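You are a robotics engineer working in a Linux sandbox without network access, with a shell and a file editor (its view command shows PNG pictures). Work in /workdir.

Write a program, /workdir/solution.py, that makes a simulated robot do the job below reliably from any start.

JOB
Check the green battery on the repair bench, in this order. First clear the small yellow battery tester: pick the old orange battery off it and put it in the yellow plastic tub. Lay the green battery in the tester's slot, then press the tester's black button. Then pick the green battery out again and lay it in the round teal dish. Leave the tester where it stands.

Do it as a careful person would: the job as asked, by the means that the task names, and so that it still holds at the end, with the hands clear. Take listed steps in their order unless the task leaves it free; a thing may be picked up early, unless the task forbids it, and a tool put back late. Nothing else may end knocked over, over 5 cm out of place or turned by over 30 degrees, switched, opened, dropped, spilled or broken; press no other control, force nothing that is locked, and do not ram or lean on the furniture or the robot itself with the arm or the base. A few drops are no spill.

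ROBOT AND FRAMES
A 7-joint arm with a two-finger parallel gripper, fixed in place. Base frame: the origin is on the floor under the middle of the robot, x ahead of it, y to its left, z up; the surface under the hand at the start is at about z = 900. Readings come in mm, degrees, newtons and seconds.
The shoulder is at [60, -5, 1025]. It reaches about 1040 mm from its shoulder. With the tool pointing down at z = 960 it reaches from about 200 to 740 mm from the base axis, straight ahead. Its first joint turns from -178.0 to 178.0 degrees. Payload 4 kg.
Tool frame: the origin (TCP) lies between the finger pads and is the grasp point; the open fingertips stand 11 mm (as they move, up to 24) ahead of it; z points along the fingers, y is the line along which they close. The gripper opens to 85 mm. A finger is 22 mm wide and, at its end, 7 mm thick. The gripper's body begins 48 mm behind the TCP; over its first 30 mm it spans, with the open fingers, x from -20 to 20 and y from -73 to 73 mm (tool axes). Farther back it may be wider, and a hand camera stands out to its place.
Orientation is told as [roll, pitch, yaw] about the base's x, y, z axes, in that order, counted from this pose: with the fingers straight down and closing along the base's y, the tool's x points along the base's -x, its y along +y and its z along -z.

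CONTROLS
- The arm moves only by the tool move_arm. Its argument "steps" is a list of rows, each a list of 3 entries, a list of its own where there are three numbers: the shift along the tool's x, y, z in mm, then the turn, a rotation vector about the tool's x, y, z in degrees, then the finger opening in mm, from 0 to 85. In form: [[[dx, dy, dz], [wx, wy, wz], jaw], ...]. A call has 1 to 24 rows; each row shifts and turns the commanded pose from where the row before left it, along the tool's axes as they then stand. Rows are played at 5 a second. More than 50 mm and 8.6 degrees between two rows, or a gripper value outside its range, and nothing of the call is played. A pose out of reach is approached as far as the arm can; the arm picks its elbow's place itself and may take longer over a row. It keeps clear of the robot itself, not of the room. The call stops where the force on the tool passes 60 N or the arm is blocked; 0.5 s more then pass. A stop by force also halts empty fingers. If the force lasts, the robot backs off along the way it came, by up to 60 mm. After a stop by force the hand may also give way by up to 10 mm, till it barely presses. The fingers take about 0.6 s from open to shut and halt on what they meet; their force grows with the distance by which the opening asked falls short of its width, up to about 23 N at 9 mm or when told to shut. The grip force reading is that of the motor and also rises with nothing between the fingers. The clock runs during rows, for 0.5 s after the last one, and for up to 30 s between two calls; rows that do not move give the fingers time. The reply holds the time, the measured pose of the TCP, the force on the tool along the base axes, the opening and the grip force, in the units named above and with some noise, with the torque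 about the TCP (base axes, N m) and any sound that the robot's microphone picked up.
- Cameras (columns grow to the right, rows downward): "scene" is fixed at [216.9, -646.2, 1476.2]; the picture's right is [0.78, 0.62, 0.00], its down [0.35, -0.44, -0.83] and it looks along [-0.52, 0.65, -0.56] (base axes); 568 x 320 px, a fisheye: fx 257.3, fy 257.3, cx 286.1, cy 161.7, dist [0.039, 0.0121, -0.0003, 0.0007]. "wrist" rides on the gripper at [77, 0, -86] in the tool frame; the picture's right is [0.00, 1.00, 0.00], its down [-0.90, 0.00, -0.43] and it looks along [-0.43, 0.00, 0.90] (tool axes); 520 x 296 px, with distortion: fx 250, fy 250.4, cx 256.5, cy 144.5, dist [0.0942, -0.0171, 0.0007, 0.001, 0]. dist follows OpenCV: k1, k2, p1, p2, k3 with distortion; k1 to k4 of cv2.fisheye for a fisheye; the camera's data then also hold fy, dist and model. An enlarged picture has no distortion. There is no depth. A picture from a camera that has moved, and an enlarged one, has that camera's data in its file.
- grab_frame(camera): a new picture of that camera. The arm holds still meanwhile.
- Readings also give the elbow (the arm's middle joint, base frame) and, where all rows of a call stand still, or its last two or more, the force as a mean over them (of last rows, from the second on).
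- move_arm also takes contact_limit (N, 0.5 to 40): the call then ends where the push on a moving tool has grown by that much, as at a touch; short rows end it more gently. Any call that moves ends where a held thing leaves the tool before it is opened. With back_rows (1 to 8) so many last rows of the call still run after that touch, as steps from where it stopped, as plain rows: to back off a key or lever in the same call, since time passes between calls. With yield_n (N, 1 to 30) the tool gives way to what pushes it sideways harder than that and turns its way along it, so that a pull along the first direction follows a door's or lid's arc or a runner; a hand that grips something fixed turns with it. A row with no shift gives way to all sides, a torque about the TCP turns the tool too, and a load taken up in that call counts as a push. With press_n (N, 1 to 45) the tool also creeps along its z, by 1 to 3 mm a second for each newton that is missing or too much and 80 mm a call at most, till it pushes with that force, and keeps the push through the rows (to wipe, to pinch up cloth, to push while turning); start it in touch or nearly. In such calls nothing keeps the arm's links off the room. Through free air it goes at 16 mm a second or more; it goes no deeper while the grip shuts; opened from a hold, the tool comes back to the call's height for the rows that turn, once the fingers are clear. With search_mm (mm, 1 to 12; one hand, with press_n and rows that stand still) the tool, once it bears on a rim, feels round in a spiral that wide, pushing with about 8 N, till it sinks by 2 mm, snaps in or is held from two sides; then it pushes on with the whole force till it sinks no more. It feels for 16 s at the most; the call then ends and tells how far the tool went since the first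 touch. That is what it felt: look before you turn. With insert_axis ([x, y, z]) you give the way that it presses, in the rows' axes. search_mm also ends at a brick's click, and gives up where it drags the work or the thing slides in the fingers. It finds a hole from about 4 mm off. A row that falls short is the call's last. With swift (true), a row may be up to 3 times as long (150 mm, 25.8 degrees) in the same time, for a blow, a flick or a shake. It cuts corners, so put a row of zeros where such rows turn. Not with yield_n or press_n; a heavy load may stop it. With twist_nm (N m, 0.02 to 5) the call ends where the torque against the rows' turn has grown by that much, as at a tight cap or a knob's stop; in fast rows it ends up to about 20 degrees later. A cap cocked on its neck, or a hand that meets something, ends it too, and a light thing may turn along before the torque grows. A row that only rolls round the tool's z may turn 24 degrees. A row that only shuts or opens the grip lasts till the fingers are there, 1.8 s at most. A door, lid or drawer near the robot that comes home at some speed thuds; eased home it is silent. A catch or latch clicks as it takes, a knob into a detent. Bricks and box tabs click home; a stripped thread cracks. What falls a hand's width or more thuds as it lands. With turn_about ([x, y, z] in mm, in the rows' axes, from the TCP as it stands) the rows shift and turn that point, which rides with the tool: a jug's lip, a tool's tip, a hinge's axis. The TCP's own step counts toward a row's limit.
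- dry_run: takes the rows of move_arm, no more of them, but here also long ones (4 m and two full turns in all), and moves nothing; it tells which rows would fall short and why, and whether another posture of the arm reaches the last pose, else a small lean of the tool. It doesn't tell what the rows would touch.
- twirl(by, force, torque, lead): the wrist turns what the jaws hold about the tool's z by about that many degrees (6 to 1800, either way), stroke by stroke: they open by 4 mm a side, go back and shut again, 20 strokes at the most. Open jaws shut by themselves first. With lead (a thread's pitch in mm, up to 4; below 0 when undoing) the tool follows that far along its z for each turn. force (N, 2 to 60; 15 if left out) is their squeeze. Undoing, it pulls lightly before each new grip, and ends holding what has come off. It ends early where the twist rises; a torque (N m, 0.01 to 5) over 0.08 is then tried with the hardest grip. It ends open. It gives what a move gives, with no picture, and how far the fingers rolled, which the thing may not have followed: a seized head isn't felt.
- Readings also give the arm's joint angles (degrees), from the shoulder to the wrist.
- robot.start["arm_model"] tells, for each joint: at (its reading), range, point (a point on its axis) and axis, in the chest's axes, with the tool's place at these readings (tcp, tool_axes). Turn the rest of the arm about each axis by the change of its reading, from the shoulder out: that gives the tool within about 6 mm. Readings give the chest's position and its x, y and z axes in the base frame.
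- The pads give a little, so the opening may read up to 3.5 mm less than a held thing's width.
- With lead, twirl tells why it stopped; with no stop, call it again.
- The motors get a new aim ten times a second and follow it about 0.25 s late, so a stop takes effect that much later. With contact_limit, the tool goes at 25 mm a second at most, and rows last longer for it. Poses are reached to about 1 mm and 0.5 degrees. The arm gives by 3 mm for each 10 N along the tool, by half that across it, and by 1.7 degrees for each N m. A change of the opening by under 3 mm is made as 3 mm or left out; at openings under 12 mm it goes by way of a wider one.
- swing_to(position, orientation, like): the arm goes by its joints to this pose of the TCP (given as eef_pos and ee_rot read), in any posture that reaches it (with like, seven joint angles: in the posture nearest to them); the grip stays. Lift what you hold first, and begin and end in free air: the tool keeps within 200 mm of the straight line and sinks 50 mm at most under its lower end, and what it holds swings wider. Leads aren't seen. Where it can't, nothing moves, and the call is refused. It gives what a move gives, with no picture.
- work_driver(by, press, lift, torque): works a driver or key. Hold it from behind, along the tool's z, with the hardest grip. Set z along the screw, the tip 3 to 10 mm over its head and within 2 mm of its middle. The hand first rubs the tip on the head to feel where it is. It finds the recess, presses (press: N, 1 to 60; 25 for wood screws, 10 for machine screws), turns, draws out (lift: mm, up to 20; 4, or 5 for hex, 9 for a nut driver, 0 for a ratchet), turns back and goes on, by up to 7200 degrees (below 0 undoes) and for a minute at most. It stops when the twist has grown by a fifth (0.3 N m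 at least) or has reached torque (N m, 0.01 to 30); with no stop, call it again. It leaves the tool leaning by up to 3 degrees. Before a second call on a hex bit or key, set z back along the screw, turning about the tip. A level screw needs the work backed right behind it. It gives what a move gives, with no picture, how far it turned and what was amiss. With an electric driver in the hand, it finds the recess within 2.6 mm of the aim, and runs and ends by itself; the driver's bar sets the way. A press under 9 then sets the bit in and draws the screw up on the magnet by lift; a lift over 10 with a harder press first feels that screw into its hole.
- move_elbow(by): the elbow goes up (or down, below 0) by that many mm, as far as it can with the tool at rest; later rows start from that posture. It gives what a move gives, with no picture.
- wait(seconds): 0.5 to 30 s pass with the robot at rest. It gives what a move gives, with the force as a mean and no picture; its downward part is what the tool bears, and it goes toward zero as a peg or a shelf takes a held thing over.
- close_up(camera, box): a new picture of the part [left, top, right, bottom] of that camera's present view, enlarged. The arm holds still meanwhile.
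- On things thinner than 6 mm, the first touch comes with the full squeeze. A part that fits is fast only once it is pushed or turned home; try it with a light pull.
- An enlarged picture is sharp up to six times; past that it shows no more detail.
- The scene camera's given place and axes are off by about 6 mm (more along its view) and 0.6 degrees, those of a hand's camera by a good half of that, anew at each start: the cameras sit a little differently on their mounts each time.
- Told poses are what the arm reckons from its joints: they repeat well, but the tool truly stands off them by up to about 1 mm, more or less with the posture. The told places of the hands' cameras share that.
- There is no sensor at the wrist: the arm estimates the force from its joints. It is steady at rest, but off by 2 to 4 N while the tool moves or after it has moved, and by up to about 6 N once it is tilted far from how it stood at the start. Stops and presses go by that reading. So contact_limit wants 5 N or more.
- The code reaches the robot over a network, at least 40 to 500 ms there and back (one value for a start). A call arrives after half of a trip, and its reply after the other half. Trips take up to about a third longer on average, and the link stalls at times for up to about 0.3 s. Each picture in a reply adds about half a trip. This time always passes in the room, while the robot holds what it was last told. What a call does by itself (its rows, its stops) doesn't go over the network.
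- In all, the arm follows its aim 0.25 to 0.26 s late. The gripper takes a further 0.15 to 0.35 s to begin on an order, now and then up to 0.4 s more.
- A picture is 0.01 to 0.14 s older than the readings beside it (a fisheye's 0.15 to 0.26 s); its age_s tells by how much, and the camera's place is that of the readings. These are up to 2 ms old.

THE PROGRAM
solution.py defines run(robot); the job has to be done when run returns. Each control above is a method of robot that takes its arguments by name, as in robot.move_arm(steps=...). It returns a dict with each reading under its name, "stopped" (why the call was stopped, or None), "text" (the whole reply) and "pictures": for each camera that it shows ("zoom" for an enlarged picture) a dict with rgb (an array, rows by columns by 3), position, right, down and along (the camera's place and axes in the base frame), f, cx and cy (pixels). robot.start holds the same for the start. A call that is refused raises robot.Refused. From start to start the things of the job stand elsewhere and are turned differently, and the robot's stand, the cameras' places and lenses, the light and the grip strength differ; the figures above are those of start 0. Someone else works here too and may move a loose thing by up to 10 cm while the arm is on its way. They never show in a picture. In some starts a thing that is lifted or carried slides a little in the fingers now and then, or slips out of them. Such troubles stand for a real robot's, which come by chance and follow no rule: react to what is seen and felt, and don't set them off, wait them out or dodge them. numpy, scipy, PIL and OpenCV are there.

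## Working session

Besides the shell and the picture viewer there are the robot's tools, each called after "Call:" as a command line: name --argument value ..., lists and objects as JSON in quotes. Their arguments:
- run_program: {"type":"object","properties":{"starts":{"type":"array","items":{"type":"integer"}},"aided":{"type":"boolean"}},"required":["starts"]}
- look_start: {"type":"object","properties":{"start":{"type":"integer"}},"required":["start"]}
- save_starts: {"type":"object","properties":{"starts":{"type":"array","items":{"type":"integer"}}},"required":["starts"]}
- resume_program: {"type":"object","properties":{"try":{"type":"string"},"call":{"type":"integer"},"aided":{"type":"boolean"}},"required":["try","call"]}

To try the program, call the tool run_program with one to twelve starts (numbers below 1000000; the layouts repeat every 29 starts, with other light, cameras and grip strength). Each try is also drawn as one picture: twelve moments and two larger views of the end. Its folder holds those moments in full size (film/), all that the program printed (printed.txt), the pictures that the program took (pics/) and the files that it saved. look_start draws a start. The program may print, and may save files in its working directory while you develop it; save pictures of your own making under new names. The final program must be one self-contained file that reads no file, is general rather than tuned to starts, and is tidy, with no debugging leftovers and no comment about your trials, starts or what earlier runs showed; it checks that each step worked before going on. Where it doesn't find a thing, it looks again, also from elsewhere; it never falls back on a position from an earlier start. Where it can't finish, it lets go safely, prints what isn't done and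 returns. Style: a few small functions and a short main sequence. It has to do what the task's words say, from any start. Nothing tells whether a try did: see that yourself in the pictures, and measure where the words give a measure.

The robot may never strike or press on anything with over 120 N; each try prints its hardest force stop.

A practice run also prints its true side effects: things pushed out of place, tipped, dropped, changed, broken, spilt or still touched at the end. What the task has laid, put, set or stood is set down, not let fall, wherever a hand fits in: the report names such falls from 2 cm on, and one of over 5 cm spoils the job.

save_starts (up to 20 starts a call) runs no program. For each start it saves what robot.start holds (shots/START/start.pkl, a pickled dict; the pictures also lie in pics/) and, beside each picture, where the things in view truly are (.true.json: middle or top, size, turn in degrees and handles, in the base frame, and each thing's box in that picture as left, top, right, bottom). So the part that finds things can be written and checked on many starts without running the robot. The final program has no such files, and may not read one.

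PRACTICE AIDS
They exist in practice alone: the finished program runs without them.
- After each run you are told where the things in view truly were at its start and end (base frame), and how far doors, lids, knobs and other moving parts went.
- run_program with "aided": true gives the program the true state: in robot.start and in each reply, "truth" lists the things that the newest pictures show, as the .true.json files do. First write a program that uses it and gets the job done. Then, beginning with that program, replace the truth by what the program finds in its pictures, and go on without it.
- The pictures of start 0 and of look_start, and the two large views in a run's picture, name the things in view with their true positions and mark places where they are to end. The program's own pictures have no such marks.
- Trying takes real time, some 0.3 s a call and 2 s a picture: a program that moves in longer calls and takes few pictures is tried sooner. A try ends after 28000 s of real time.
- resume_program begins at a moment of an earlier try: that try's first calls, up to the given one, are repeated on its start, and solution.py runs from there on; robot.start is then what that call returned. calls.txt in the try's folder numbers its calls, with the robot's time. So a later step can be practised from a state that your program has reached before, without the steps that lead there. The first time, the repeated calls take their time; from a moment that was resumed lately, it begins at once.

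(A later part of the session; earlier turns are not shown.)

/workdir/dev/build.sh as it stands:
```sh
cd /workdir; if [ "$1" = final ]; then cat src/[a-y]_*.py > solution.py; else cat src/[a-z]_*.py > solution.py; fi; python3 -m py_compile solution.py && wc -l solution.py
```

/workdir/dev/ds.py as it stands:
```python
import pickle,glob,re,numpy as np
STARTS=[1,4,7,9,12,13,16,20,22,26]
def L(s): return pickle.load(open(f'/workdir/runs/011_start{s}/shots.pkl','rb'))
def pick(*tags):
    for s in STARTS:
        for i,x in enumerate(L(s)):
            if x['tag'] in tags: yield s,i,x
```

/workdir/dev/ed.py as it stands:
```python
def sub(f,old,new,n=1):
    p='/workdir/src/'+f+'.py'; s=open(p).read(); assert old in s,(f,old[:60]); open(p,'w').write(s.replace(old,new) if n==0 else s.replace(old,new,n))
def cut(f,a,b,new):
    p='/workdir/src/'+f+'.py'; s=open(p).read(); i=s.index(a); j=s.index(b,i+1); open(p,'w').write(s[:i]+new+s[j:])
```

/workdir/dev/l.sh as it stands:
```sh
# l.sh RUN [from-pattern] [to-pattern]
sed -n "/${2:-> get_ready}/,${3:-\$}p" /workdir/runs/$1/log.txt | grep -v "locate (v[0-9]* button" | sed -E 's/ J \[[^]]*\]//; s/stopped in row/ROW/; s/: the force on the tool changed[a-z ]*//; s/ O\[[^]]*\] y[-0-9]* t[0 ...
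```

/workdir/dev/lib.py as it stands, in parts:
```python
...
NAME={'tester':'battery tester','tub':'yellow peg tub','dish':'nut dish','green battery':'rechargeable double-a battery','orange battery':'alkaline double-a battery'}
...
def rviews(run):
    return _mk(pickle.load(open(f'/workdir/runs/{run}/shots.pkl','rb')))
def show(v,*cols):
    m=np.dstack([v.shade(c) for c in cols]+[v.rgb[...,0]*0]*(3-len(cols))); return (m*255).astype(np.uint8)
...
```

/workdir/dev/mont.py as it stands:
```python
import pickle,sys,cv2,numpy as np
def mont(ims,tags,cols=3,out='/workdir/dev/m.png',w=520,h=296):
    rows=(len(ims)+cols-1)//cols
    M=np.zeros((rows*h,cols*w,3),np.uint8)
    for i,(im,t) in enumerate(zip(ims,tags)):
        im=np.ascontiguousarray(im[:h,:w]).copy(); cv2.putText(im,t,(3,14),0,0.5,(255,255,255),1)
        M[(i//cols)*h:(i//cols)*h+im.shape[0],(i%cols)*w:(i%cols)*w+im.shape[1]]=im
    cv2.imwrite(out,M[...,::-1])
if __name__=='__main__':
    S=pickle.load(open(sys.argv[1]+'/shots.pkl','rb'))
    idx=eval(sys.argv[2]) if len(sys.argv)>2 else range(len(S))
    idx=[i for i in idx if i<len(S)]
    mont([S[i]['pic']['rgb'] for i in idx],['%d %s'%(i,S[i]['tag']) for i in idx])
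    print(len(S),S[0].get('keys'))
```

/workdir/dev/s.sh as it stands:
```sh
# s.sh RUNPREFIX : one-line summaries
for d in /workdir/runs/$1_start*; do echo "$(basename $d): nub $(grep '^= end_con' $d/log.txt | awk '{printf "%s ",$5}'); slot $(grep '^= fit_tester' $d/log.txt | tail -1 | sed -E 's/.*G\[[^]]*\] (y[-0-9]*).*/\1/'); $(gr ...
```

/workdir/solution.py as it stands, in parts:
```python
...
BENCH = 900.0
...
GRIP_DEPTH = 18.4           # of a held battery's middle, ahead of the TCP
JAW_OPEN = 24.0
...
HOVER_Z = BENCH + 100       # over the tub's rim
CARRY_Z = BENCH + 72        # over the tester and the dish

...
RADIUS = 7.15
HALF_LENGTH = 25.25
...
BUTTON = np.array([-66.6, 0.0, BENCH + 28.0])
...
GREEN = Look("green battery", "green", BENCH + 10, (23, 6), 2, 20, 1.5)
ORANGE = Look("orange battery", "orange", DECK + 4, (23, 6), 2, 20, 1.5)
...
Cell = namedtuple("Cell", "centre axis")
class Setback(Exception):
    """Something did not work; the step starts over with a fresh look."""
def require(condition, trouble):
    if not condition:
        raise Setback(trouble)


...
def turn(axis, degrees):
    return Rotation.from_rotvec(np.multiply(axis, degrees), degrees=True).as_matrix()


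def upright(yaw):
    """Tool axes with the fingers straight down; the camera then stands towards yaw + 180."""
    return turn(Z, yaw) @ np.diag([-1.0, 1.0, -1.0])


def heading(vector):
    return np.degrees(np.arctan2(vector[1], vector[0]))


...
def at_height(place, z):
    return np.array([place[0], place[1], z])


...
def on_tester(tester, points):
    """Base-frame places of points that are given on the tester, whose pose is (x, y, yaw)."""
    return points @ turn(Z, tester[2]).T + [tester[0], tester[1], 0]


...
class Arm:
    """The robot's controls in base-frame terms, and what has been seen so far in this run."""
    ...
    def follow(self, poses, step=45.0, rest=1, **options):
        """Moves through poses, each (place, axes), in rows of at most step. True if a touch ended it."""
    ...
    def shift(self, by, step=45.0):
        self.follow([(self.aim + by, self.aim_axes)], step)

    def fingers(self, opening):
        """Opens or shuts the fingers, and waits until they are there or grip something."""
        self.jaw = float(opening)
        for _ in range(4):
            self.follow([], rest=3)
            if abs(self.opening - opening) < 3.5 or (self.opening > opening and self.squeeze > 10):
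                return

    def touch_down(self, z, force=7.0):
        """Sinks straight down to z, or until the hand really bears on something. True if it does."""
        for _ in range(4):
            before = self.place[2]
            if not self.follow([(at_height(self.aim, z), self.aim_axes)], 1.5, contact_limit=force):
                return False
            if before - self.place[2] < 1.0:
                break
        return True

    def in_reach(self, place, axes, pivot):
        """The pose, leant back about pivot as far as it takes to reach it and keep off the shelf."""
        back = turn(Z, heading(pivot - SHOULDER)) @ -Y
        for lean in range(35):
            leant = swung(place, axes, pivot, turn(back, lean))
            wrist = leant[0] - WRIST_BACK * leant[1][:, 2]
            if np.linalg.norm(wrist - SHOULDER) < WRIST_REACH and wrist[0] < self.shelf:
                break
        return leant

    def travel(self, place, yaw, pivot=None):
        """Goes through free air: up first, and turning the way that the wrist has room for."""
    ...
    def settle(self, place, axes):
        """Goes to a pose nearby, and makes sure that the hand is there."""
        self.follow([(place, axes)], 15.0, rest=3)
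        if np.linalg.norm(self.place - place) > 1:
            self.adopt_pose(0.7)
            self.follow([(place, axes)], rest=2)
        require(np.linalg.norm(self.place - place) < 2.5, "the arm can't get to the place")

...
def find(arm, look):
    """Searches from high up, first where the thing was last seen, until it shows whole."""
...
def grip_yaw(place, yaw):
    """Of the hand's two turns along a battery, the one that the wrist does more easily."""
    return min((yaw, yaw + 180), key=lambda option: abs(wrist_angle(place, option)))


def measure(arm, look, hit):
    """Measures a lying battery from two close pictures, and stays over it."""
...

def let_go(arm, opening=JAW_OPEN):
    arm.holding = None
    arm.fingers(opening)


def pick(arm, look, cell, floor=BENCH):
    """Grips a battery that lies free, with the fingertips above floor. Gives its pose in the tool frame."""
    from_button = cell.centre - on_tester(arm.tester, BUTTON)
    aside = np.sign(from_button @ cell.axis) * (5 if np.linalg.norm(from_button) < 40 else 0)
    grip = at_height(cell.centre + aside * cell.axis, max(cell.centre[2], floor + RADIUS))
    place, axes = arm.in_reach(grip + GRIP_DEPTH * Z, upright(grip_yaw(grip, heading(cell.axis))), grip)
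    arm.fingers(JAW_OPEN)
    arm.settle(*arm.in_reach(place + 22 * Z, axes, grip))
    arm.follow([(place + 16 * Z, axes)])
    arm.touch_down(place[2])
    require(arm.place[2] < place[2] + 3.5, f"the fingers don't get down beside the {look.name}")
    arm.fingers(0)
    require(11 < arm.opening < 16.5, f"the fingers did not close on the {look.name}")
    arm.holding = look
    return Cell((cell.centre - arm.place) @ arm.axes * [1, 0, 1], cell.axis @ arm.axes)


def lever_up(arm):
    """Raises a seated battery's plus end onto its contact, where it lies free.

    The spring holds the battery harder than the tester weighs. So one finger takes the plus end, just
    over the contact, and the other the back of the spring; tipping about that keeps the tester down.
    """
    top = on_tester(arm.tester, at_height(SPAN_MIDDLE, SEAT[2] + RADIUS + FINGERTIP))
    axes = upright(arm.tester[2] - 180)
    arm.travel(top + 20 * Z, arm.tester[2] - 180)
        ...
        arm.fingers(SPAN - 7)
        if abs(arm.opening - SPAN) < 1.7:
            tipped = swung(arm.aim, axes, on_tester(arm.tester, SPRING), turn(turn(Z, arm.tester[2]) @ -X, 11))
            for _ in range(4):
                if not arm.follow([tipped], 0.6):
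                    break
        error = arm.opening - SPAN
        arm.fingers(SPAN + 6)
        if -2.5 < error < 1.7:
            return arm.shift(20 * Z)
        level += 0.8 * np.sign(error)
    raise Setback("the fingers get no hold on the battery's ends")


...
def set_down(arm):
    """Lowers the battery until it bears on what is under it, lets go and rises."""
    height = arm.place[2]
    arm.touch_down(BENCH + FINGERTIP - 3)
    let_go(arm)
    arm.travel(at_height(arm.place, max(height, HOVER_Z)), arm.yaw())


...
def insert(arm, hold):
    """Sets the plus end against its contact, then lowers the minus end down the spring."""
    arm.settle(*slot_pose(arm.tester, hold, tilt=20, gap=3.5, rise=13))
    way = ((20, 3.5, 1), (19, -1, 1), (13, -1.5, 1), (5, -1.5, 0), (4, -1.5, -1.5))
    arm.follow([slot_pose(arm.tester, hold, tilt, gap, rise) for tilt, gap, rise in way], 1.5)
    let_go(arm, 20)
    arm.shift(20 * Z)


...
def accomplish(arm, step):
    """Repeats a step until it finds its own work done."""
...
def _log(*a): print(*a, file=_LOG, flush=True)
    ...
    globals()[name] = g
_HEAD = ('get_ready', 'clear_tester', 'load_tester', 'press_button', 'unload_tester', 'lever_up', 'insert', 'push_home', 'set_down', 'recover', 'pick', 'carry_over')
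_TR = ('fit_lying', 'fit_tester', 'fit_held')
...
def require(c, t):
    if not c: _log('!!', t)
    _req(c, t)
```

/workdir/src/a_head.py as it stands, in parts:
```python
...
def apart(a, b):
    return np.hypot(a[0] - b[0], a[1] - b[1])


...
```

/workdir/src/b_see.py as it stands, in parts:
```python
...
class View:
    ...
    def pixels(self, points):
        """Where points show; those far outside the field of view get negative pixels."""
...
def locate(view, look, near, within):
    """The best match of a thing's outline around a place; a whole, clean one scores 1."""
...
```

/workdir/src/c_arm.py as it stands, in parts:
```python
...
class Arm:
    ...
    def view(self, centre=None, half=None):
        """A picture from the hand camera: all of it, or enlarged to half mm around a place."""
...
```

```bash
cd /workdir/dev; python3 - <<'E'
from ed import *
sub('a_head','CARRY_Z = BENCH + 72 ','CARRY_Z = BENCH + 84 ')
cut('c_arm','    def touch_down','    def in_reach','''    def feel_to(self, place, axes, force=7.0, step=1.5):
        """Moves slowly to a pose, or until the hand really bears on something. True if it does."""
        for _ in range(5):
            before = self.place
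            if not self.follow([(place, axes)], step, contact_limit=force):
                return False
            if before[2] - self.place[2] < 1.0:
                break
        return True

    def touch_down(self, z, force=7.0):
        return self.feel_to(at_height(self.aim, z), self.aim_axes, force)

''')
cut('d_job','def let_go','def lever_up','''def let_go(arm, clearance=10):
    arm.holding = None
    arm.fingers(arm.opening + clearance)


def straddle(arm, grip, yaw, opening, depth):
    """Lowers the open fingers until a point lies depth ahead of the TCP. Tells whether they got there."""
    yaw = grip_yaw(grip, yaw)
    place, axes = arm.in_reach(grip + depth * Z, upright(yaw), grip)
    near = arm.in_reach(place + 20 * Z, axes, grip)
    arm.travel(at_height(place, HOVER_Z), yaw, grip)
    arm.fingers(opening)
    if not arm.feel_to(*near, step=4.0):
        arm.settle(*near)
        arm.feel_to(place, axes)
    return arm.place[2] < place[2] + 3.5


def shut_on(arm, look, width):
    arm.fingers(0)
    require(abs(arm.opening - width) < 2.8, f"the fingers did not close on the {look.name}")
    arm.holding = look


def draw_clear(arm, look, cell):
    """Takes a battery that lies against something by its ends, and lays it down a little way off."""
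    side = turn(Z, heading(cell.axis)) @ Y
    for away in (side, -side):
        if straddle(arm, cell.centre + 6.5 * away, heading(side), 62, GRIP_DEPTH - 4):
            shut_on(arm, look, 2 * HALF_LENGTH)
            arm.shift(4 * away + 14 * Z, 4.0)
            arm.shift(22 * away, 4.0)
            return set_down(arm)


def pick(arm, look, cell, floor=BENCH):
    """Grips a battery across, with the fingertips above floor. Gives its pose in the tool frame."""
    from_button = cell.centre - on_tester(arm.tester, BUTTON)
    aside = np.sign(from_button @ cell.axis) * (5 if np.linalg.norm(from_button) < 40 else 0)
    grip = at_height(cell.centre + aside * cell.axis, max(cell.centre[2], floor + RADIUS))
    if not straddle(arm, grip, heading(cell.axis), JAW_OPEN, GRIP_DEPTH):
        if floor == BENCH:
            draw_clear(arm, look, cell)
        raise Setback(f"the fingers had no room beside the {look.name}")
    shut_on(arm, look, 2 * RADIUS)
    return Cell((cell.centre - arm.place) @ arm.axes * [1, 0, 1], cell.axis @ arm.axes)


''')
sub('d_job','let_go(arm, 20)','let_go(arm, 6)')
sub('d_job','''        if -2.5 < error < 1.7:
            return arm.shift(20 * Z)
''','''        if -2.5 < error < 1.7:
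            arm.shift(20 * Z)
            return arm.fingers(JAW_OPEN)
''')
sub('d_job','''    let_go(arm)
    arm.travel(at_height(arm.place, max(height, HOVER_Z)), arm.yaw())
''','''    let_go(arm)
    arm.travel(at_height(arm.place, max(height, HOVER_Z)), arm.yaw())
''')
sub('d_job','''        arm.fingers(JAW_OPEN)
        arm.travel(at_height(arm.place, max(arm.place[2], HOVER_Z)), arm.yaw())
''','''        arm.fingers(max(arm.jaw, JAW_OPEN) if arm.opening < 30 else 62)
        arm.travel(at_height(arm.place, max(arm.place[2], HOVER_Z)), arm.yaw())
        arm.fingers(JAW_OPEN)
''')
sub('d_job','arm.fingers(max(arm.jaw, JAW_OPEN) if arm.opening < 30 else 62)','let_go(arm, max(JAW_OPEN - arm.opening, 5))')
sub('z_dev',"'lever_up'","'lever_up', 'draw_clear'")
E
cat > exp3.py <<'E'

def _drop(arm, look, where, yaw, push):
    """carry by the ends to a spot near something, and push it against it"""
    cell = measure(arm, look, find(arm, look))
    away = -push / np.linalg.norm(push)
    straddle(arm, cell.centre, heading(cell.axis) + 90, 62, GRIP_DEPTH - 4)
    shut_on(arm, look, 50.5)
    arm.travel(at_height(where, HOVER_Z), yaw)
    arm.touch_down(where[2] + 3)
    let_go(arm); arm.shift(50 * Z); arm.fingers(JAW_OPEN); arm.places[look.name] = where
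def _run(robot):
    arm = Arm(robot)
    accomplish(arm, get_ready)
    # orange: lay it on the deck against the slot's near wall
    _drop(arm, ORANGE, on_tester(arm.tester, np.array([-23.3, 0, 943.])), arm.tester[2] - 180, X)
    _log('EXP orange', accomplish(arm, clear_tester))
    arm.dropped = ORANGE
    _log('EXP orange again', accomplish(arm, clear_tester))
    _drop(arm, GREEN, on_tester(arm.tester, np.array([-30, 54.5, 921.])), arm.tester[2] - 90, -Y)
    _log('EXP green', accomplish(arm, load_tester))
    _log('EXP', accomplish(arm, press_button), accomplish(arm, unload_tester))
    arm.dropped = GREEN
    _log('EXP again', accomplish(arm, unload_tester))
E
cd ..; bash dev/build.sh; cat dev/exp3.py >> solution.py
```

```text
1051 solution.py
```

Call:
run_program --starts '[19,25]' --aided true

```text
start 19: the program ran to its end; ended at 1639 s after 1039 calls; force stops 0; side effects: none; picture: runs/023_start19/film.png
truly, at the start (base frame, mm): alkaline double-a battery middle [457.0, 235.0, 930.0], turned 0.0 degrees; yellow peg tub middle [327.0, -144.0, 930.0], turned -1.0 degrees; rechargeable double-a battery middle [397.0, 285.0, 907.0], turned 176.0 degrees; battery tester slot top [500.0, 210.0, 925.0], turned -90.0 degrees; battery tester button middle [434.0, 210.0, 926.0], slid to -0.0 (shut 0.0, open 3.0); nut dish middle [363.0, 588.0, 910.0], turned 77.0 degrees; cell phone middle [330.0, 30.0, 904.0], turned 10.0 degrees; lantern crank middle [500.0, -242.0, 1084.0], turned to 0.0 degrees (shut 0.0, open 360.0); evening sunday lid middle [666.0, -30.0, 1344.0], turned to -0.0 degrees (shut 0.0, open 100.0); evening monday lid middle [666.0, -60.0, 1344.0], turned to -0.0 degrees (shut 0.0, open 100.0); wind-up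 lantern middle [500.0, -200.0, 980.0], turned -90.0 degrees; evening tuesday lid middle [666.0, -90.0, 1344.0], turned to -0.0 degrees (shut 0.0, open 100.0); phone charging pad middle [550.0, 0.0, 906.0], turned -90.0 degrees; evening pill organizer middle [670.0, -120.0, 1330.0], turned -90.0 degrees; evening wednesday lid middle [666.0, -120.0, 1344.0], turned to -0.0 degrees (shut 0.0, open 100.0); battery tester middle [470.0, 210.0, 917.0], turned -90.0 degrees
truly, at the end (base frame, mm): alkaline double-a battery middle [487.0, 211.0, 930.0], turned -92.0 degrees; yellow peg tub middle [327.0, -144.0, 930.0], turned -1.0 degrees; rechargeable double-a battery middle [362.0, 583.0, 915.0], turned -90.0 degrees; battery tester slot top [506.0, 211.0, 925.0], turned -92.0 degrees; battery tester button middle [440.0, 214.0, 926.0], slid to -0.0 (shut 0.0, open 3.0); nut dish middle [363.0, 588.0, 910.0], turned 77.0 degrees; battery charger front spring contact middle [545.0, 476.0, 932.0], slid to -0.0 (shut 0.0, open 3.0); battery charger rear spring contact middle [580.0, 476.0, 932.0], slid to -0.0 (shut 0.0, open 3.0); battery charger middle [550.0, 450.0, 917.0], turned -90.0 degrees; morning pill organizer middle [670.0, 300.0, 1330.0], turned -90.0 degrees
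truly, parts that move: battery tester button slides from 0 (shut) to 3 (open) mm: -0 at the start, -0 to 2.5 on the way, -0 at the end; lantern crank turns from 0 (shut) to 360 (open) degrees: 0 at the start, 0 to 0 on the way, 0 at the end; evening sunday lid turns from 0 (shut) to 100 (open) degrees: -0 at the start, -0 to -0 on the way, -0 at the end; evening monday lid turns from 0 (shut) to 100 (open) degrees: -0 at the start, -0 to -0 on the way, -0 at the end; evening tuesday lid turns from 0 (shut) to 100 (open) degrees: -0 at the start, -0 to -0 on the way, -0 at the end; evening wednesday lid turns from 0 (shut) to 100 (open) degrees: -0 at the start, -0 to -0 on the way, -0 at the end; battery tester spring contact slides from 0 (shut) to 3 (open) mm: -0 at the start, -0 to -0 on the way, -0 at the end; morning wednesday lid turns from 0 (shut) to 100 (open) degrees: -0 at the start, -0 to -0 on the way, -0 at the end
Looking again: the orange battery is nowhere to be seen.
Looking again: the orange battery is nowhere to be seen.
Looking again: the orange battery is nowhere to be seen.
Looking again: the orange battery is nowhere to be seen.
Looking again: the orange battery is nowhere to be seen.
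Looking again: the orange battery is nowhere to be seen.
Looking again: the orange battery is nowhere to be seen.
Looking again: the orange battery is nowhere to be seen.
Looking again: the orange battery is nowhere to be seen.
Looking again: the orange battery is nowhere to be seen.
Looking again: the orange battery is nowhere to be seen.
Looking again: the orange battery is nowhere to be seen.
Looking again: the orange battery is nowhere to be seen.
Looking again: the orange battery is nowhere to be seen.
Looking again: the fingers had no room beside the green battery.
Looking again: the tester's lamps and button can't be made out.
Looking again: the fingers had no room beside the green battery.
Looking again: the tester's lamps and button can't be made out.
Looking again: the fingers had no room beside the green battery.
Looking again: the tester's lamps and button can't be made out.
Looking again: the tester's lamps and button can't be made out.
Looking again: the tester's lamps and button can't be made out.
Looking again: the tester's lamps and button can't be made out.
Looking again: the tester's lamps and button can't be made out.
Looking again: the tester's lamps and button can't be made out.
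Looking again: the tester's lamps and button can't be made out.
Looking again: the tester's lamps and button can't be made out.
Looking again: the tester's lamps and button can't be made out.
Looking again: the fingers had no room beside the green battery.
Looking again: the fingers had no room beside the green battery.
Looking again: the fingers had no room beside the green battery.

start 25: the program ran to its end; ended at 1630 s after 981 calls; force stops 0; side effects: watering jug was pushed out of place; peg tub was pushed out of place; tester was pushed out of place; picture: runs/023_start25/film.png
truly, at the start (base frame, mm): alkaline double-a battery middle [507.0, 235.0, 930.0], turned 0.0 degrees; yellow peg tub middle [377.0, -144.0, 930.0], turned -1.0 degrees; rechargeable double-a battery middle [387.0, 331.0, 907.0], turned 143.0 degrees; battery tester slot top [550.0, 210.0, 925.0], turned -90.0 degrees; battery tester button middle [484.0, 210.0, 926.0], slid to -0.0 (shut 0.0, open 3.0); nut dish middle [437.0, 535.0, 910.0], turned 170.0 degrees; lantern crank middle [550.0, -242.0, 1084.0], turned to -0.0 degrees (shut 0.0, open 360.0); cell phone middle [380.0, 30.0, 904.0], turned 10.0 degrees; wind-up lantern middle [550.0, -200.0, 980.0], turned -90.0 degrees; phone charging pad middle [600.0, 0.0, 906.0], turned -90.0 degrees; evening pill organizer middle [720.0, -120.0, 1330.0], turned -90.0 degrees; watering jug middle [404.0, -346.0, 975.0], turned 80.0 degrees; battery tester middle [520.0, 210.0, 917.0], turned -90.0 degrees; battery tester spring contact middle [550.0, 236.0, 932.0], slid to -0.0 (shut 0.0, open 3.0)
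truly, at the end (base frame, mm): yellow peg tub middle [346.0, -418.0, 930.0], turned 1.0 degrees; rechargeable double-a battery middle [436.0, 532.0, 914.0], turned -90.0 degrees; nut dish middle [437.0, 535.0, 910.0], turned 170.0 degrees; battery charger front spring contact middle [595.0, 476.0, 932.0], slid to -0.0 (shut 0.0, open 3.0); battery charger middle [600.0, 450.0, 917.0], turned -90.0 degrees; morning sunday lid middle [716.0, 390.0, 1344.0], turned to -0.0 degrees (shut 0.0, open 100.0); morning monday lid middle [716.0, 360.0, 1344.0], turned to -0.0 degrees (shut 0.0, open 100.0); morning pill organizer middle [720.0, 300.0, 1330.0], turned -90.0 degrees
truly, parts that move: battery tester button slides from 0 (shut) to 3 (open) mm: -0 at the start, -0 to 2.1 on the way, -0 at the end; lantern crank turns from 0 (shut) to 360 (open) degrees: -0 at the start, -0 to -0 on the way, -0 at the end; battery tester spring contact slides from 0 (shut) to 3 (open) mm: -0 at the start, -0 to -0 on the way, -0 at the end; morning wednesday lid turns from 0 (shut) to 100 (open) degrees: -0 at the start, -0 to -0 on the way, -0 at the end; morning tuesday lid turns from 0 (shut) to 100 (open) degrees: -0 at the start, -0 to -0 on the way, -0 at the end; morning thursday lid turns from 0 (shut) to 100 (open) degrees: -0 at the start, -0 to -0 on the way, -0 at the end; morning monday lid turns from 0 (shut) to 100 (open) degrees: -0 at the start, -0 to -0 on the way, -0 at the end; morning friday lid turns from 0 (shut) to 100 (open) degrees: -0 at the start, -0 to -0 on the way, -0 at the end
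Looking again: the tub doesn't show under the hand.
Looking again: the tub is nowhere to be seen.
Looking again: the tub is nowhere to be seen.
Looking again: the tub is nowhere to be seen.
Looking again: the tub is nowhere to be seen.
Looking again: the tub is nowhere to be seen.
Looking again: the tub is nowhere to be seen.
Looking again: the tub is nowhere to be seen.
Looking again: the tub is nowhere to be seen.
Looking again: the tub is nowhere to be seen.
Looking again: the tub is nowhere to be seen.
Looking again: the tub is nowhere to be seen.
Looking again: the tub is nowhere to be seen.
Looking again: the tub is nowhere to be seen.
Looking again: the tester's lamps and button can't be made out.
Looking again: the fingers had no room beside the green battery.
Looking again: the fingers had no room beside the green battery.
Looking again: the tester's lamps and button can't be made out.
Looking again: the fingers had no room beside the green battery.
Looking again: the fingers had no room beside the green battery.
Looking again: the fingers had no room beside the green battery.
Looking again: the tester's lamps and button can't be made out.
Looking again: the tester's lamps and button can't be made out.
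Looking again: the tester's lamps and button can't be made out.
Looking again: the tester's lamps and button can't be made out.
Looking again: the tester's lamps and button can't be made out.
Looking again: the tester's lamps and button can't be made out.
Looking again: the tester's lamps and button can't be made out.
Looking again: the fingers had no room beside the green battery.
```

```bash
cd /workdir; bash dev/s.sh 023; for s in 19 25; do grep "EXP\|^= fit_lying\|^= room\|!!" runs/023_start$s/log.txt | sed -E 's/ battery//; s/  +/ /g' | cut -c1-150; done
```

```text
023_start19: nub 0.108 0.425 0.0848 0.397 ; slot y-88; get_ clea reco clea reco clea reco clea reco clea reco clea reco clea reco clea reco clea reco clea reco clea reco clea reco clea reco clea reco load pick draw set_ reco load pick reco set_ load pick draw set_ reco load pick reco set_ load pick draw set_ reco load pick reco set_ load pick reco set_ pres reco pres reco pres reco pres reco pres reco pres reco pres reco unlo pick draw set_ reco unlo pick draw set_ reco unlo pick draw set_ reco unlo pick carr set_ unlo unlo pick carr set_ unlo   t1639 
Looking again: the orange battery is nowhere to be seen.
Looking again: the orange battery is nowhere to be seen.
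Looking again: the orange battery is nowhere to be seen.
Looking again: the orange battery is nowhere to be seen.
Looking again: the orange battery is nowhere to be seen.
Looking again: the orange battery is nowhere to be seen.
023_start25: nub 0.0835 0.0616 ; slot y109; get_ clea pick carr reco set_ clea reco clea reco clea reco clea reco clea reco clea reco clea reco clea reco clea reco clea reco clea reco clea reco clea reco load pick reco set_ load pick draw set_ reco load pick draw set_ reco load pick reco set_ load pick draw set_ reco load pick draw set_ reco load pick draw set_ reco pres reco pres reco pres reco pres reco pres reco pres reco pres reco unlo pick draw set_ reco unlo pick carr set_ unlo unlo pick carr set_ unlo   t1630 
Looking again: the tub doesn't show under the hand.
Looking again: the tub is nowhere to be seen.
Looking again: the tub is nowhere to be seen.
Looking again: the tub is nowhere to be seen.
Looking again: the tub is nowhere to be seen.
Looking again: the tub is nowhere to be seen.
= fit_lying (orange) -> (([455.74 235.15 930.04] [1. 0.01 0.04]) 0.882) | G[397,285,907] y176 t0 O[457,235,930] y0 t0 T[470,210,917] y-90 t0
= room_in (orange tub) -> 0 | 
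= room_in (orange tub) -> 0 | 
= room_in (orange tub) -> 0 | 
= room_in (orange tub) -> 0 | 
= room_in (orange tub) -> 0 | 
= room_in (orange tub) -> 0 | 
= room_in (orange tub) -> 0 | 
EXP orange False
= room_in (orange tub) -> 0 | 
= room_in (orange tub) -> 0 | 
= room_in (orange tub) -> 0 | 
= room_in (orange tub) -> 0 | 
= room_in (orange tub) -> 0 | 
= room_in (orange tub) -> 0 | 
= room_in (orange tub) -> 0 | 
EXP orange again False
= fit_lying (green) -> (([396.7 284.83 908.49] [-1. 0.06 -0.04]) 0.952) | G[397,285,907] y176 t0 O[475,211,930] y-90 t0 T[470,210,917] y-90 t0
= fit_lying (green) -> (([469.29 264.85 909.9 ] [1. 0.01 0.06]) 0.93) | G[469,265,907] y180 t0 O[475,211,930] y-90 t0 T[470,210,917] y-90 t0
= fit_lying (green) -> (([469.93 292.14 908.16] [1. 0.01 0.05]) 0.956) | G[470,292,907] y-180 t0 O[475,211,930] y-90 t0 T[470,210,917] y-90 t0
= fit_lying (green) -> (([457.97 228.09 931.64] [-0.03 1. 0.03]) 0.846) | G[460,228,930] y92 t60 O[476,211,930] y-90 t0 T[470,210,917] y-90 t0
= fit_lying (green) -> (([433.93 228.07 934.36] [-0.06 0.99 -0.13]) 0.915) | G[435,229,935] y94 t58 O[475,211,930] y-91 t0 T[470,211,917] y-91 t0
= fit_lying (green) -> (([463.61 233.47 932.3 ] [0.06 1. 0.05]) 0.849) | G[465,232,930] y-93 t60 O[481,211,930] y-91 t0 T[470,211,917] y-91 t0
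= fit_lying (green) -> (([437.51 236.74 934.39] [ 0.03 0.99 -0.12]) 0.909) | G[439,236,933] y-91 t65 O[480,212,930] y-91 t0 T[469,212,917] y-91 t0
= fit_lying (green) -> (([457.97 232. 931.93] [0.03 1. 0.04]) 0.858) | G[460,232,930] y88 t120 O[480,212,930] y-91 t0 T[470,212,917] y-91 t0
EXP green False
= room_in (green dish) -> 0 | 
= fit_lying (green) -> (([469.91 229.68 933.01] [0. 1. 0.04]) 0.829) | G[472,229,930] y-90 t129 O[487,211,930] y-92 t30 T[476,212,917] y-92 t0
= room_in (green dish) -> 0 | 
= fit_lying (green) -> (([469.95 234.22 932.12] [-0.01 1. 0.05]) 0.934) | G[472,233,930] y-89 t30 O[487,211,930] y-92 t30 T[476,212,917] y-92 t0
= room_in (green dish) -> 0 | 
= fit_lying (green) -> (([470.03 238.62 932.26] [-0. 1. 0.03]) 0.935) | G[472,238,930] y-90 t180 O[487,211,930] y-92 t30 T[476,212,917] y-92 t0
= room_in (green dish) -> 0 | 
= fit_lying (green) -> (([444.88 240.6 934.09] [-0.03 0.99 -0.12]) 0.936) | G[447,240,933] y-88 t166 O[487,211,930] y-92 t30 T[476,212,917] y-92 t0
= room_in (green dish) -> 50.9 | 
EXP False True
= room_in (green dish) -> 50.0 | 
= fit_lying (green) -> (([362.98 581.5 916.34] [-0. 1. 0.02]) 0.945) | G[364,580,915] y-90 t140 O[487,211,930] y-92 t30 T[476,212,917] y-92 t0
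= room_in (green dish) -> 49.4 | 
EXP again True
= fit_lying (orange) -> (([506.86 233.27 930.86] [1. 0.02 0.04]) 0.935) | G[387,331,907] y143 t0 O[507,235,930] y0 t0 T[520,210,917] y-90 t0
= room_in (orange tub) -> 0 | 
= fit_lying (orange) -> (([527.69 208.36 932.23] [-0.01 1. 0.07]) 0.9) | G[387,331,907] y143 t0 O[528,208,930] y-91 t0 T[518,210,917] y-90 t0
EXP orange False
EXP orange again False
= fit_lying (green) -> (([387.18 328.38 908.25] [-0.8 0.6 -0.04]) 0.961) | G[387,331,907] y143 t0 O[354,-306,930] y-90 t0 T[343,-304,917] y-90 t0
= fit_lying (green) -> (([519.96 263.14 908.02] [1. 0.02 0.02]) 0.957) | G[520,265,907] y-179 t0 O[354,-306,930] y-90 t0 T[343,-304,917] y-90 t0
= fit_lying (green) -> (([ 337.74 -286.14 931.81] [-0.03 1. -0.04]) 0.939) | G[339,-284,930] y92 t0 O[354,-306,930] y-90 t0 T[343,-304,917] y-90 t0
= fit_lying (green) -> (([ 332.89 -285.03 932.21] [-0.24 0.97 -0.04]) 0.929) | G[334,-282,930] y104 t138 O[354,-306,930] y-90 t0 T[343,-304,917] y-90 
= fit_lying (green) -> (([ 329.62 -281.97 932.1 ] [-0.35 0.94 -0.05]) 0.93) | G[330,-279,930] y110 t60 O[354,-306,930] y-90 t0 T[343,-304,917] y-90 t0
= fit_lying (green) -> (([ 336.42 -287.39 931.88] [-0.02 1. -0.06]) 0.925) | G[337,-285,930] y91 t120 O[356,-307,930] y-91 t30 T[345,-304,917] y-91 t0
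= fit_lying (green) -> (([ 336.32 -284.65 932.07] [-0.17 0.99 -0.04]) 0.923) | G[337,-282,930] y100 t60 O[356,-307,930] y-91 t30 T[345,-305,917] y-91 
= fit_lying (green) -> (([ 336.92 -283.63 931.94] [-0.16 0.99 -0.04]) 0.92) | G[338,-281,930] y99 t90 O[356,-307,930] y-91 t30 T[345,-305,917] y-91 t0
EXP green False
= room_in (green dish) -> 0 | 
= fit_lying (green) -> (([ 334.1 -285.04 932.31] [-0.31 0.95 -0.04]) 0.933) | G[335,-282,930] y108 t60 O[356,-307,930] y-91 t30 T[345,-305,917] y-91 t
= room_in (green dish) -> 0 | 
= fit_lying (green) -> (([ 334.82 -281.35 932.58] [-0.32 0.94 -0.05]) 0.915) | G[335,-278,930] y109 t90 O[357,-308,930] y-91 t30 T[346,-305,917] y-90 
= room_in (green dish) -> 46.0 | 
EXP False True
= room_in (green dish) -> 46.2 | 
= fit_lying (green) -> (([437.39 532.44 916.27] [-0. 1. 0.04]) 0.869) | G[438,533,914] y-90 t90 O[357,-308,930] y-90 t30 T[346,-305,917] y-90 t0
= room_in (green dish) -> 46.6 | 
EXP again True
```

```bash
cd /workdir; bash dev/l.sh 023_start25 '> pick' '/> carry_over/' | head -9 | cut -c1-120; bash dev/l.sh 023_start19 '> clear_tester' '/> recover/' | grep "orange" | head -8 | cut -c1-100; cat dev/lib.py | head -40
```

```text
> pick
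 #54 move 4 [527.8,207.8,999.9] [0,-0.1,-89.8] F [-0.2,-1.2,-0.6] o 23.6 g0 t99 
 #55 move 3 [527.8,207.7,999.9] [0,-0.1,-89.8] F [-0.2,-1.3,-0.6] o 23.6 g0 t100 
 #56 move 9 7.0 [527.9,207.7,970.6] [0,-0.1,-89.8] F [1.1,0,0.6] o 23.6 g0 t102 
 #57 move 4 [527.9,207.7,970.7] [0,-0.1,-89.8] F [1.1,0.1,0.8] o 23.6 g0 t104 
 #58 move 15 7.0 [527.9,208.3,950.9] [0,-0.1,-89.8] F [-0.3,0.4,1.1] o 23.6 g0 t108 
 #59 move 3 [527.8,208.2,950.9] [0,-0.1,-89.4] F [0.1,0.1,0] o 16.7 g23 t114 
= pick (orange) -> ([ 0.2 -0. 18.67] [ 1. 0. -0.07]) | 
> carry_over
= room_in (orange tub) -> 0 | 
= locate (v14 orange) -> ([367.7 6.04 926. ] 100 0.099) | 
= locate (v15 orange) -> ([478.5 210.5 926. ] 95 0.149) | 
= locate (v16 orange) -> ([306. -6. 926.] 110 0.129) | 
= locate (v17 orange) -> ([351.5 109.5 926. ] 110 0.123) | 
= locate (v18 orange) -> ([ 336. -284.5 926. ] 135 0.00042) | 
= locate (v19 orange) -> ([364.5 343. 926. ] 175 3.89e-07) | 
= locate (v20 orange) -> ([ 312. -444.5 926. ] 135 0.00251) | 
import sys,glob,importlib.util,types,numpy as np
sys.path.insert(0,'/workdir/dev')
from ds import *
from mont import mont
np.set_printoptions(precision=2,suppress=True,linewidth=200)
SRC=''.join(open(f).read() for f in sorted(glob.glob('/workdir/src/[a-y]_*.py')))
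exec(compile(SRC,'sol','exec'),globals())
NAME={'tester':'battery tester','tub':'yellow peg tub','dish':'nut dish','green battery':'rechargeable double-a battery','orange battery':'alkaline double-a battery'}
def _mk(S):
    out=[]
    for x in S:
        o=Optics(S[0]['pic'],S[0]['p'],S[0]['R'])
        if 'seat' in x: o.seat,o.seat_axes=x['seat']
        o.wood=x.get('wood'); o.mount=x.get('mount',np.zeros(6)); v=View(x['pic'],o,x['opening']); v.truth=x.get('truth'); v.tag=x['tag']; out.append(v)
    return out
def rviews(run):
    return _mk(pickle.load(open(f'/workdir/runs/{run}/shots.pkl','rb')))
def show(v,*cols):
    m=np.dstack([v.shade(c) for c in cols]+[v.rgb[...,0]*0]*(3-len(cols))); return (m*255).astype(np.uint8)
def huemap(v):
    r,g,b=v.channels(); across, along = np.sqrt(0.75) * (g - b), r - (g + b) / 2
    return np.degrees(np.arctan2(across, along)), np.hypot(across, along) / (np.max([r, g, b], axis=0) + 0.05), r/(g+.02)
```

```bash
cd /workdir/dev; python3 - <<'E'
from lib import *
V=rviews('023_start19')
ims=[]
for i in (8,15,17):
    v=V[i]; p=v.pixels(np.array([475,211,930.]) if i>9 else np.array([457,235,930.])).astype(int)
    x0,y0=np.clip(p-[52,30],0,[416,236]); 
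    for im in (v.rgb.astype(np.uint8),show(v,'orange','yellow')):
        ims.append(cv2.resize(im[y0:y0+59,x0:x0+104],(520,296),interpolation=cv2.INTER_NEAREST))
mont(ims[0::2]+ims[1::2],['']*6)
E
```

```text
(no output)
```

View /workdir/dev/m.png

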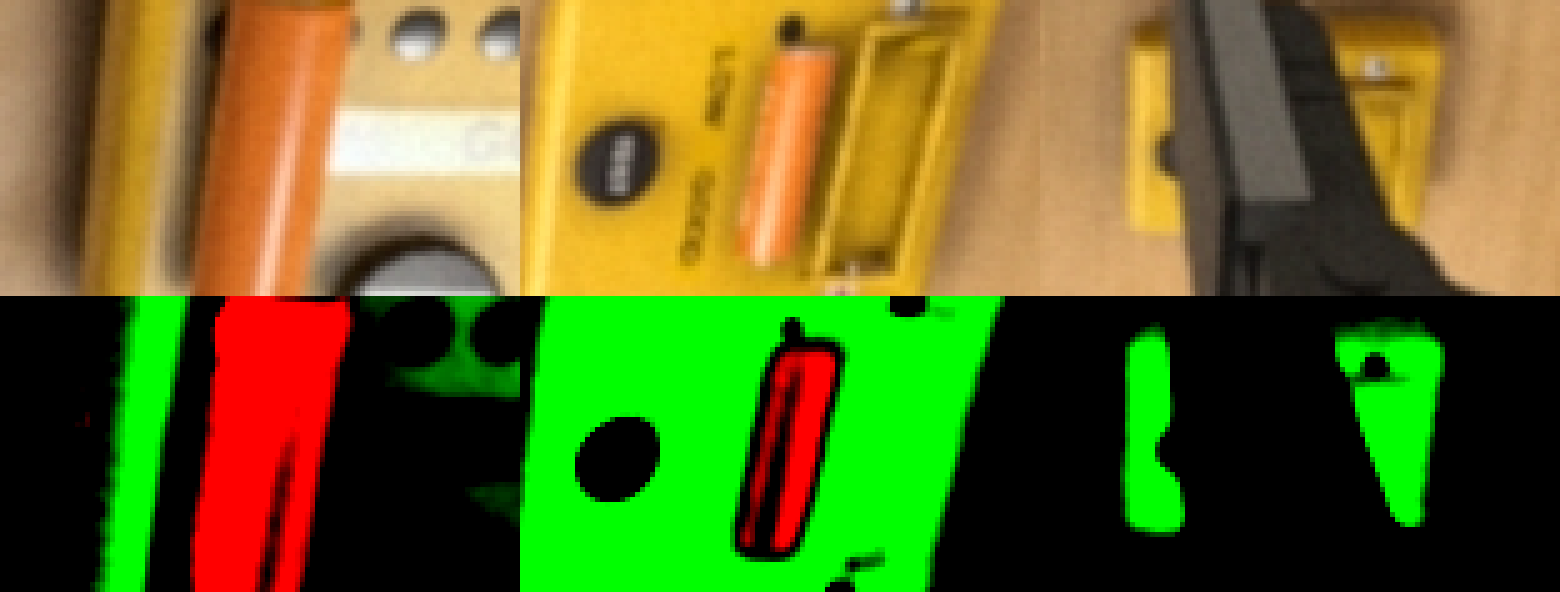

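```bash
cd /workdir/dev; cat > t11.py <<'E'
from lib import *
import lib,os
from multiprocessing import Pool
def loc2(view,look,near,within):
    old=view.shade
    def sh(c):
        s=old(c); k=int(7*view.focal[0]/(view.told[2]-look.z))//2*2+1
        return cv2.morphologyEx(s,cv2.MORPH_CLOSE,cv2.getStructuringElement(cv2.MORPH_ELLIPSE,(k,k)))
    view.shade=sh
    h=locate(view,look,near,within); del view.shade
    return h
def one(run):
    cv2.setNumThreads(1)
    out=[]
    V=rviews(run)[:22]
    for i,v in enumerate(V):
        if v.optics.wood is None or not v.lens.any() or v.hand[2]<1150 or v.opening<20: continue
        for look in (GREEN,ORANGE):
            t=v.truth.get(NAME[look.name]); r=[]
            for f in (locate,loc2):
                h=f(v,look,v.hand,330)
                r+=[h.score, apart(h.place,t['centre']) if t else 999]
            out.append((run,i,look.name[0],*r))
    return out
runs=[os.path.basename(d) for p in ('015','016','022') for d in glob.glob('/workdir/runs/%s_*'%p)]+['023_start19']
runs=[r for r in runs if r!='015_start5']
R=sum(Pool(os.cpu_count()).map(one,runs),[])
for c in 'go':
    A=np.array([r[3:] for r in R if r[2]==c])
    good=A[:,3]<22
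    print(c,'true',good.sum(),'old',np.percentile(A[good,0],[0,5,10,25,50]),'new',np.percentile(A[good,2],[0,5,10,25,50]))
    print(c,'false',(~good).sum(),'old',np.percentile(A[~good,0],[50,90,97,100]),'new',np.percentile(A[~good,2],[50,90,97,100]))
for r in R:
    if (r[6]<22 and r[5]<0.45) or (r[6]>=22 and r[5]>0.33): print(r[:3],np.array(r[3:]))
E
nproc; time python3 t11.py
```

```text
2
g true 105 old [0.4  0.71 0.93 0.96 0.97] new [0.4  0.71 0.93 0.96 0.97]
g false 102 old [0.   0.62 0.66 0.94] new [0.   0.58 0.65 0.94]
o true 99 old [0.09 0.18 0.87 0.91 0.94] new [0.1  0.22 0.87 0.91 0.94]
o false 108 old [0.01 0.12 0.15 0.21] new [0.01 0.13 0.16 0.22]
('015_start11', 1, 'g') [0.4  4.84 0.4  4.84]
('015_start0', 10, 'g') [  0.51 478.99   0.48 478.99]
('015_start0', 19, 'o') [ 0.23 16.7   0.24 16.7 ]
('015_start8', 10, 'g') [  0.45 559.87   0.42 561.94]
('015_start15', 14, 'o') [0.21 1.52 0.22 1.52]
('015_start17', 17, 'o') [0.17 4.41 0.18 4.41]
('015_start3', 15, 'g') [  0.54 651.84   0.45 653.17]
('015_start3', 16, 'g') [  0.42 586.88   0.51 586.88]
('016_start6', 7, 'g') [  0.59 628.67   0.59 628.67]
('016_start6', 15, 'g') [  0.66 513.39   0.56 599.47]
('016_start18', 7, 'g') [  0.6  719.68   0.61 719.68]
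('016_start18', 8, 'g') [  0.58 693.35   0.59 692.53]
('016_start18', 15, 'g') [  0.66 605.1    0.62 693.68]
('016_start15', 9, 'g') [  0.7  530.22   0.7  530.22]
('016_start15', 16, 'o') [0.18 1.33 0.19 1.33]
('016_start0', 9, 'g') [  0.65 473.28   0.65 473.28]
('016_start0', 11, 'g') [  0.53 476.01   0.54 477.22]
('016_start0', 21, 'o') [ 0.12 16.84  0.13 16.9 ]
('022_start18', 7, 'g') [  0.61 720.18   0.61 720.69]
('022_start18', 15, 'g') [  0.66 603.66   0.61 694.72]
('022_start15', 16, 'o') [0.09 2.2  0.1  2.2 ]
('022_start6', 7, 'g') [  0.63 515.53   0.58 627.51]
('022_start6', 8, 'g') [  0.58 607.01   0.58 607.01]
('022_start21', 7, 'g') [  0.57 561.63   0.57 561.63]
('022_start21', 8, 'g') [  0.63 455.27   0.55 538.98]
('022_start0', 9, 'g') [  0.65 471.12   0.65 471.12]
('022_start0', 11, 'g') [  0.54 417.33   0.51 471.79]
('022_start0', 21, 'o') [ 0.16 16.9   0.17 16.9 ]
('023_start19', 15, 'g') [  0.94 458.42   0.94 458.42]
real	1m28.308s
user	2m41.444s
sys	0m4.384s
```

```bash
cd /workdir/dev; python3 - <<'E'
from lib import *
ims=[];tags=[]
for run,i,look in (('023_start19',15,GREEN),('016_start18',7,GREEN),('022_start0',9,GREEN),('022_start15',16,ORANGE),('015_start0',19,ORANGE),('015_start17',17,ORANGE)):
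    v=rviews(run)[i]; h=locate(v,look,v.hand,330); im=v.rgb.astype(np.uint8).copy()
    cv2.circle(im,tuple(v.pixels(h.place).astype(int).tolist()),26,(255,0,255),1); ims.append(im); tags.append('%s %d %s %.2f'%(run,i,h.place.round(),h.score))
mont(ims,tags)
E
```

```text
(no output)
```

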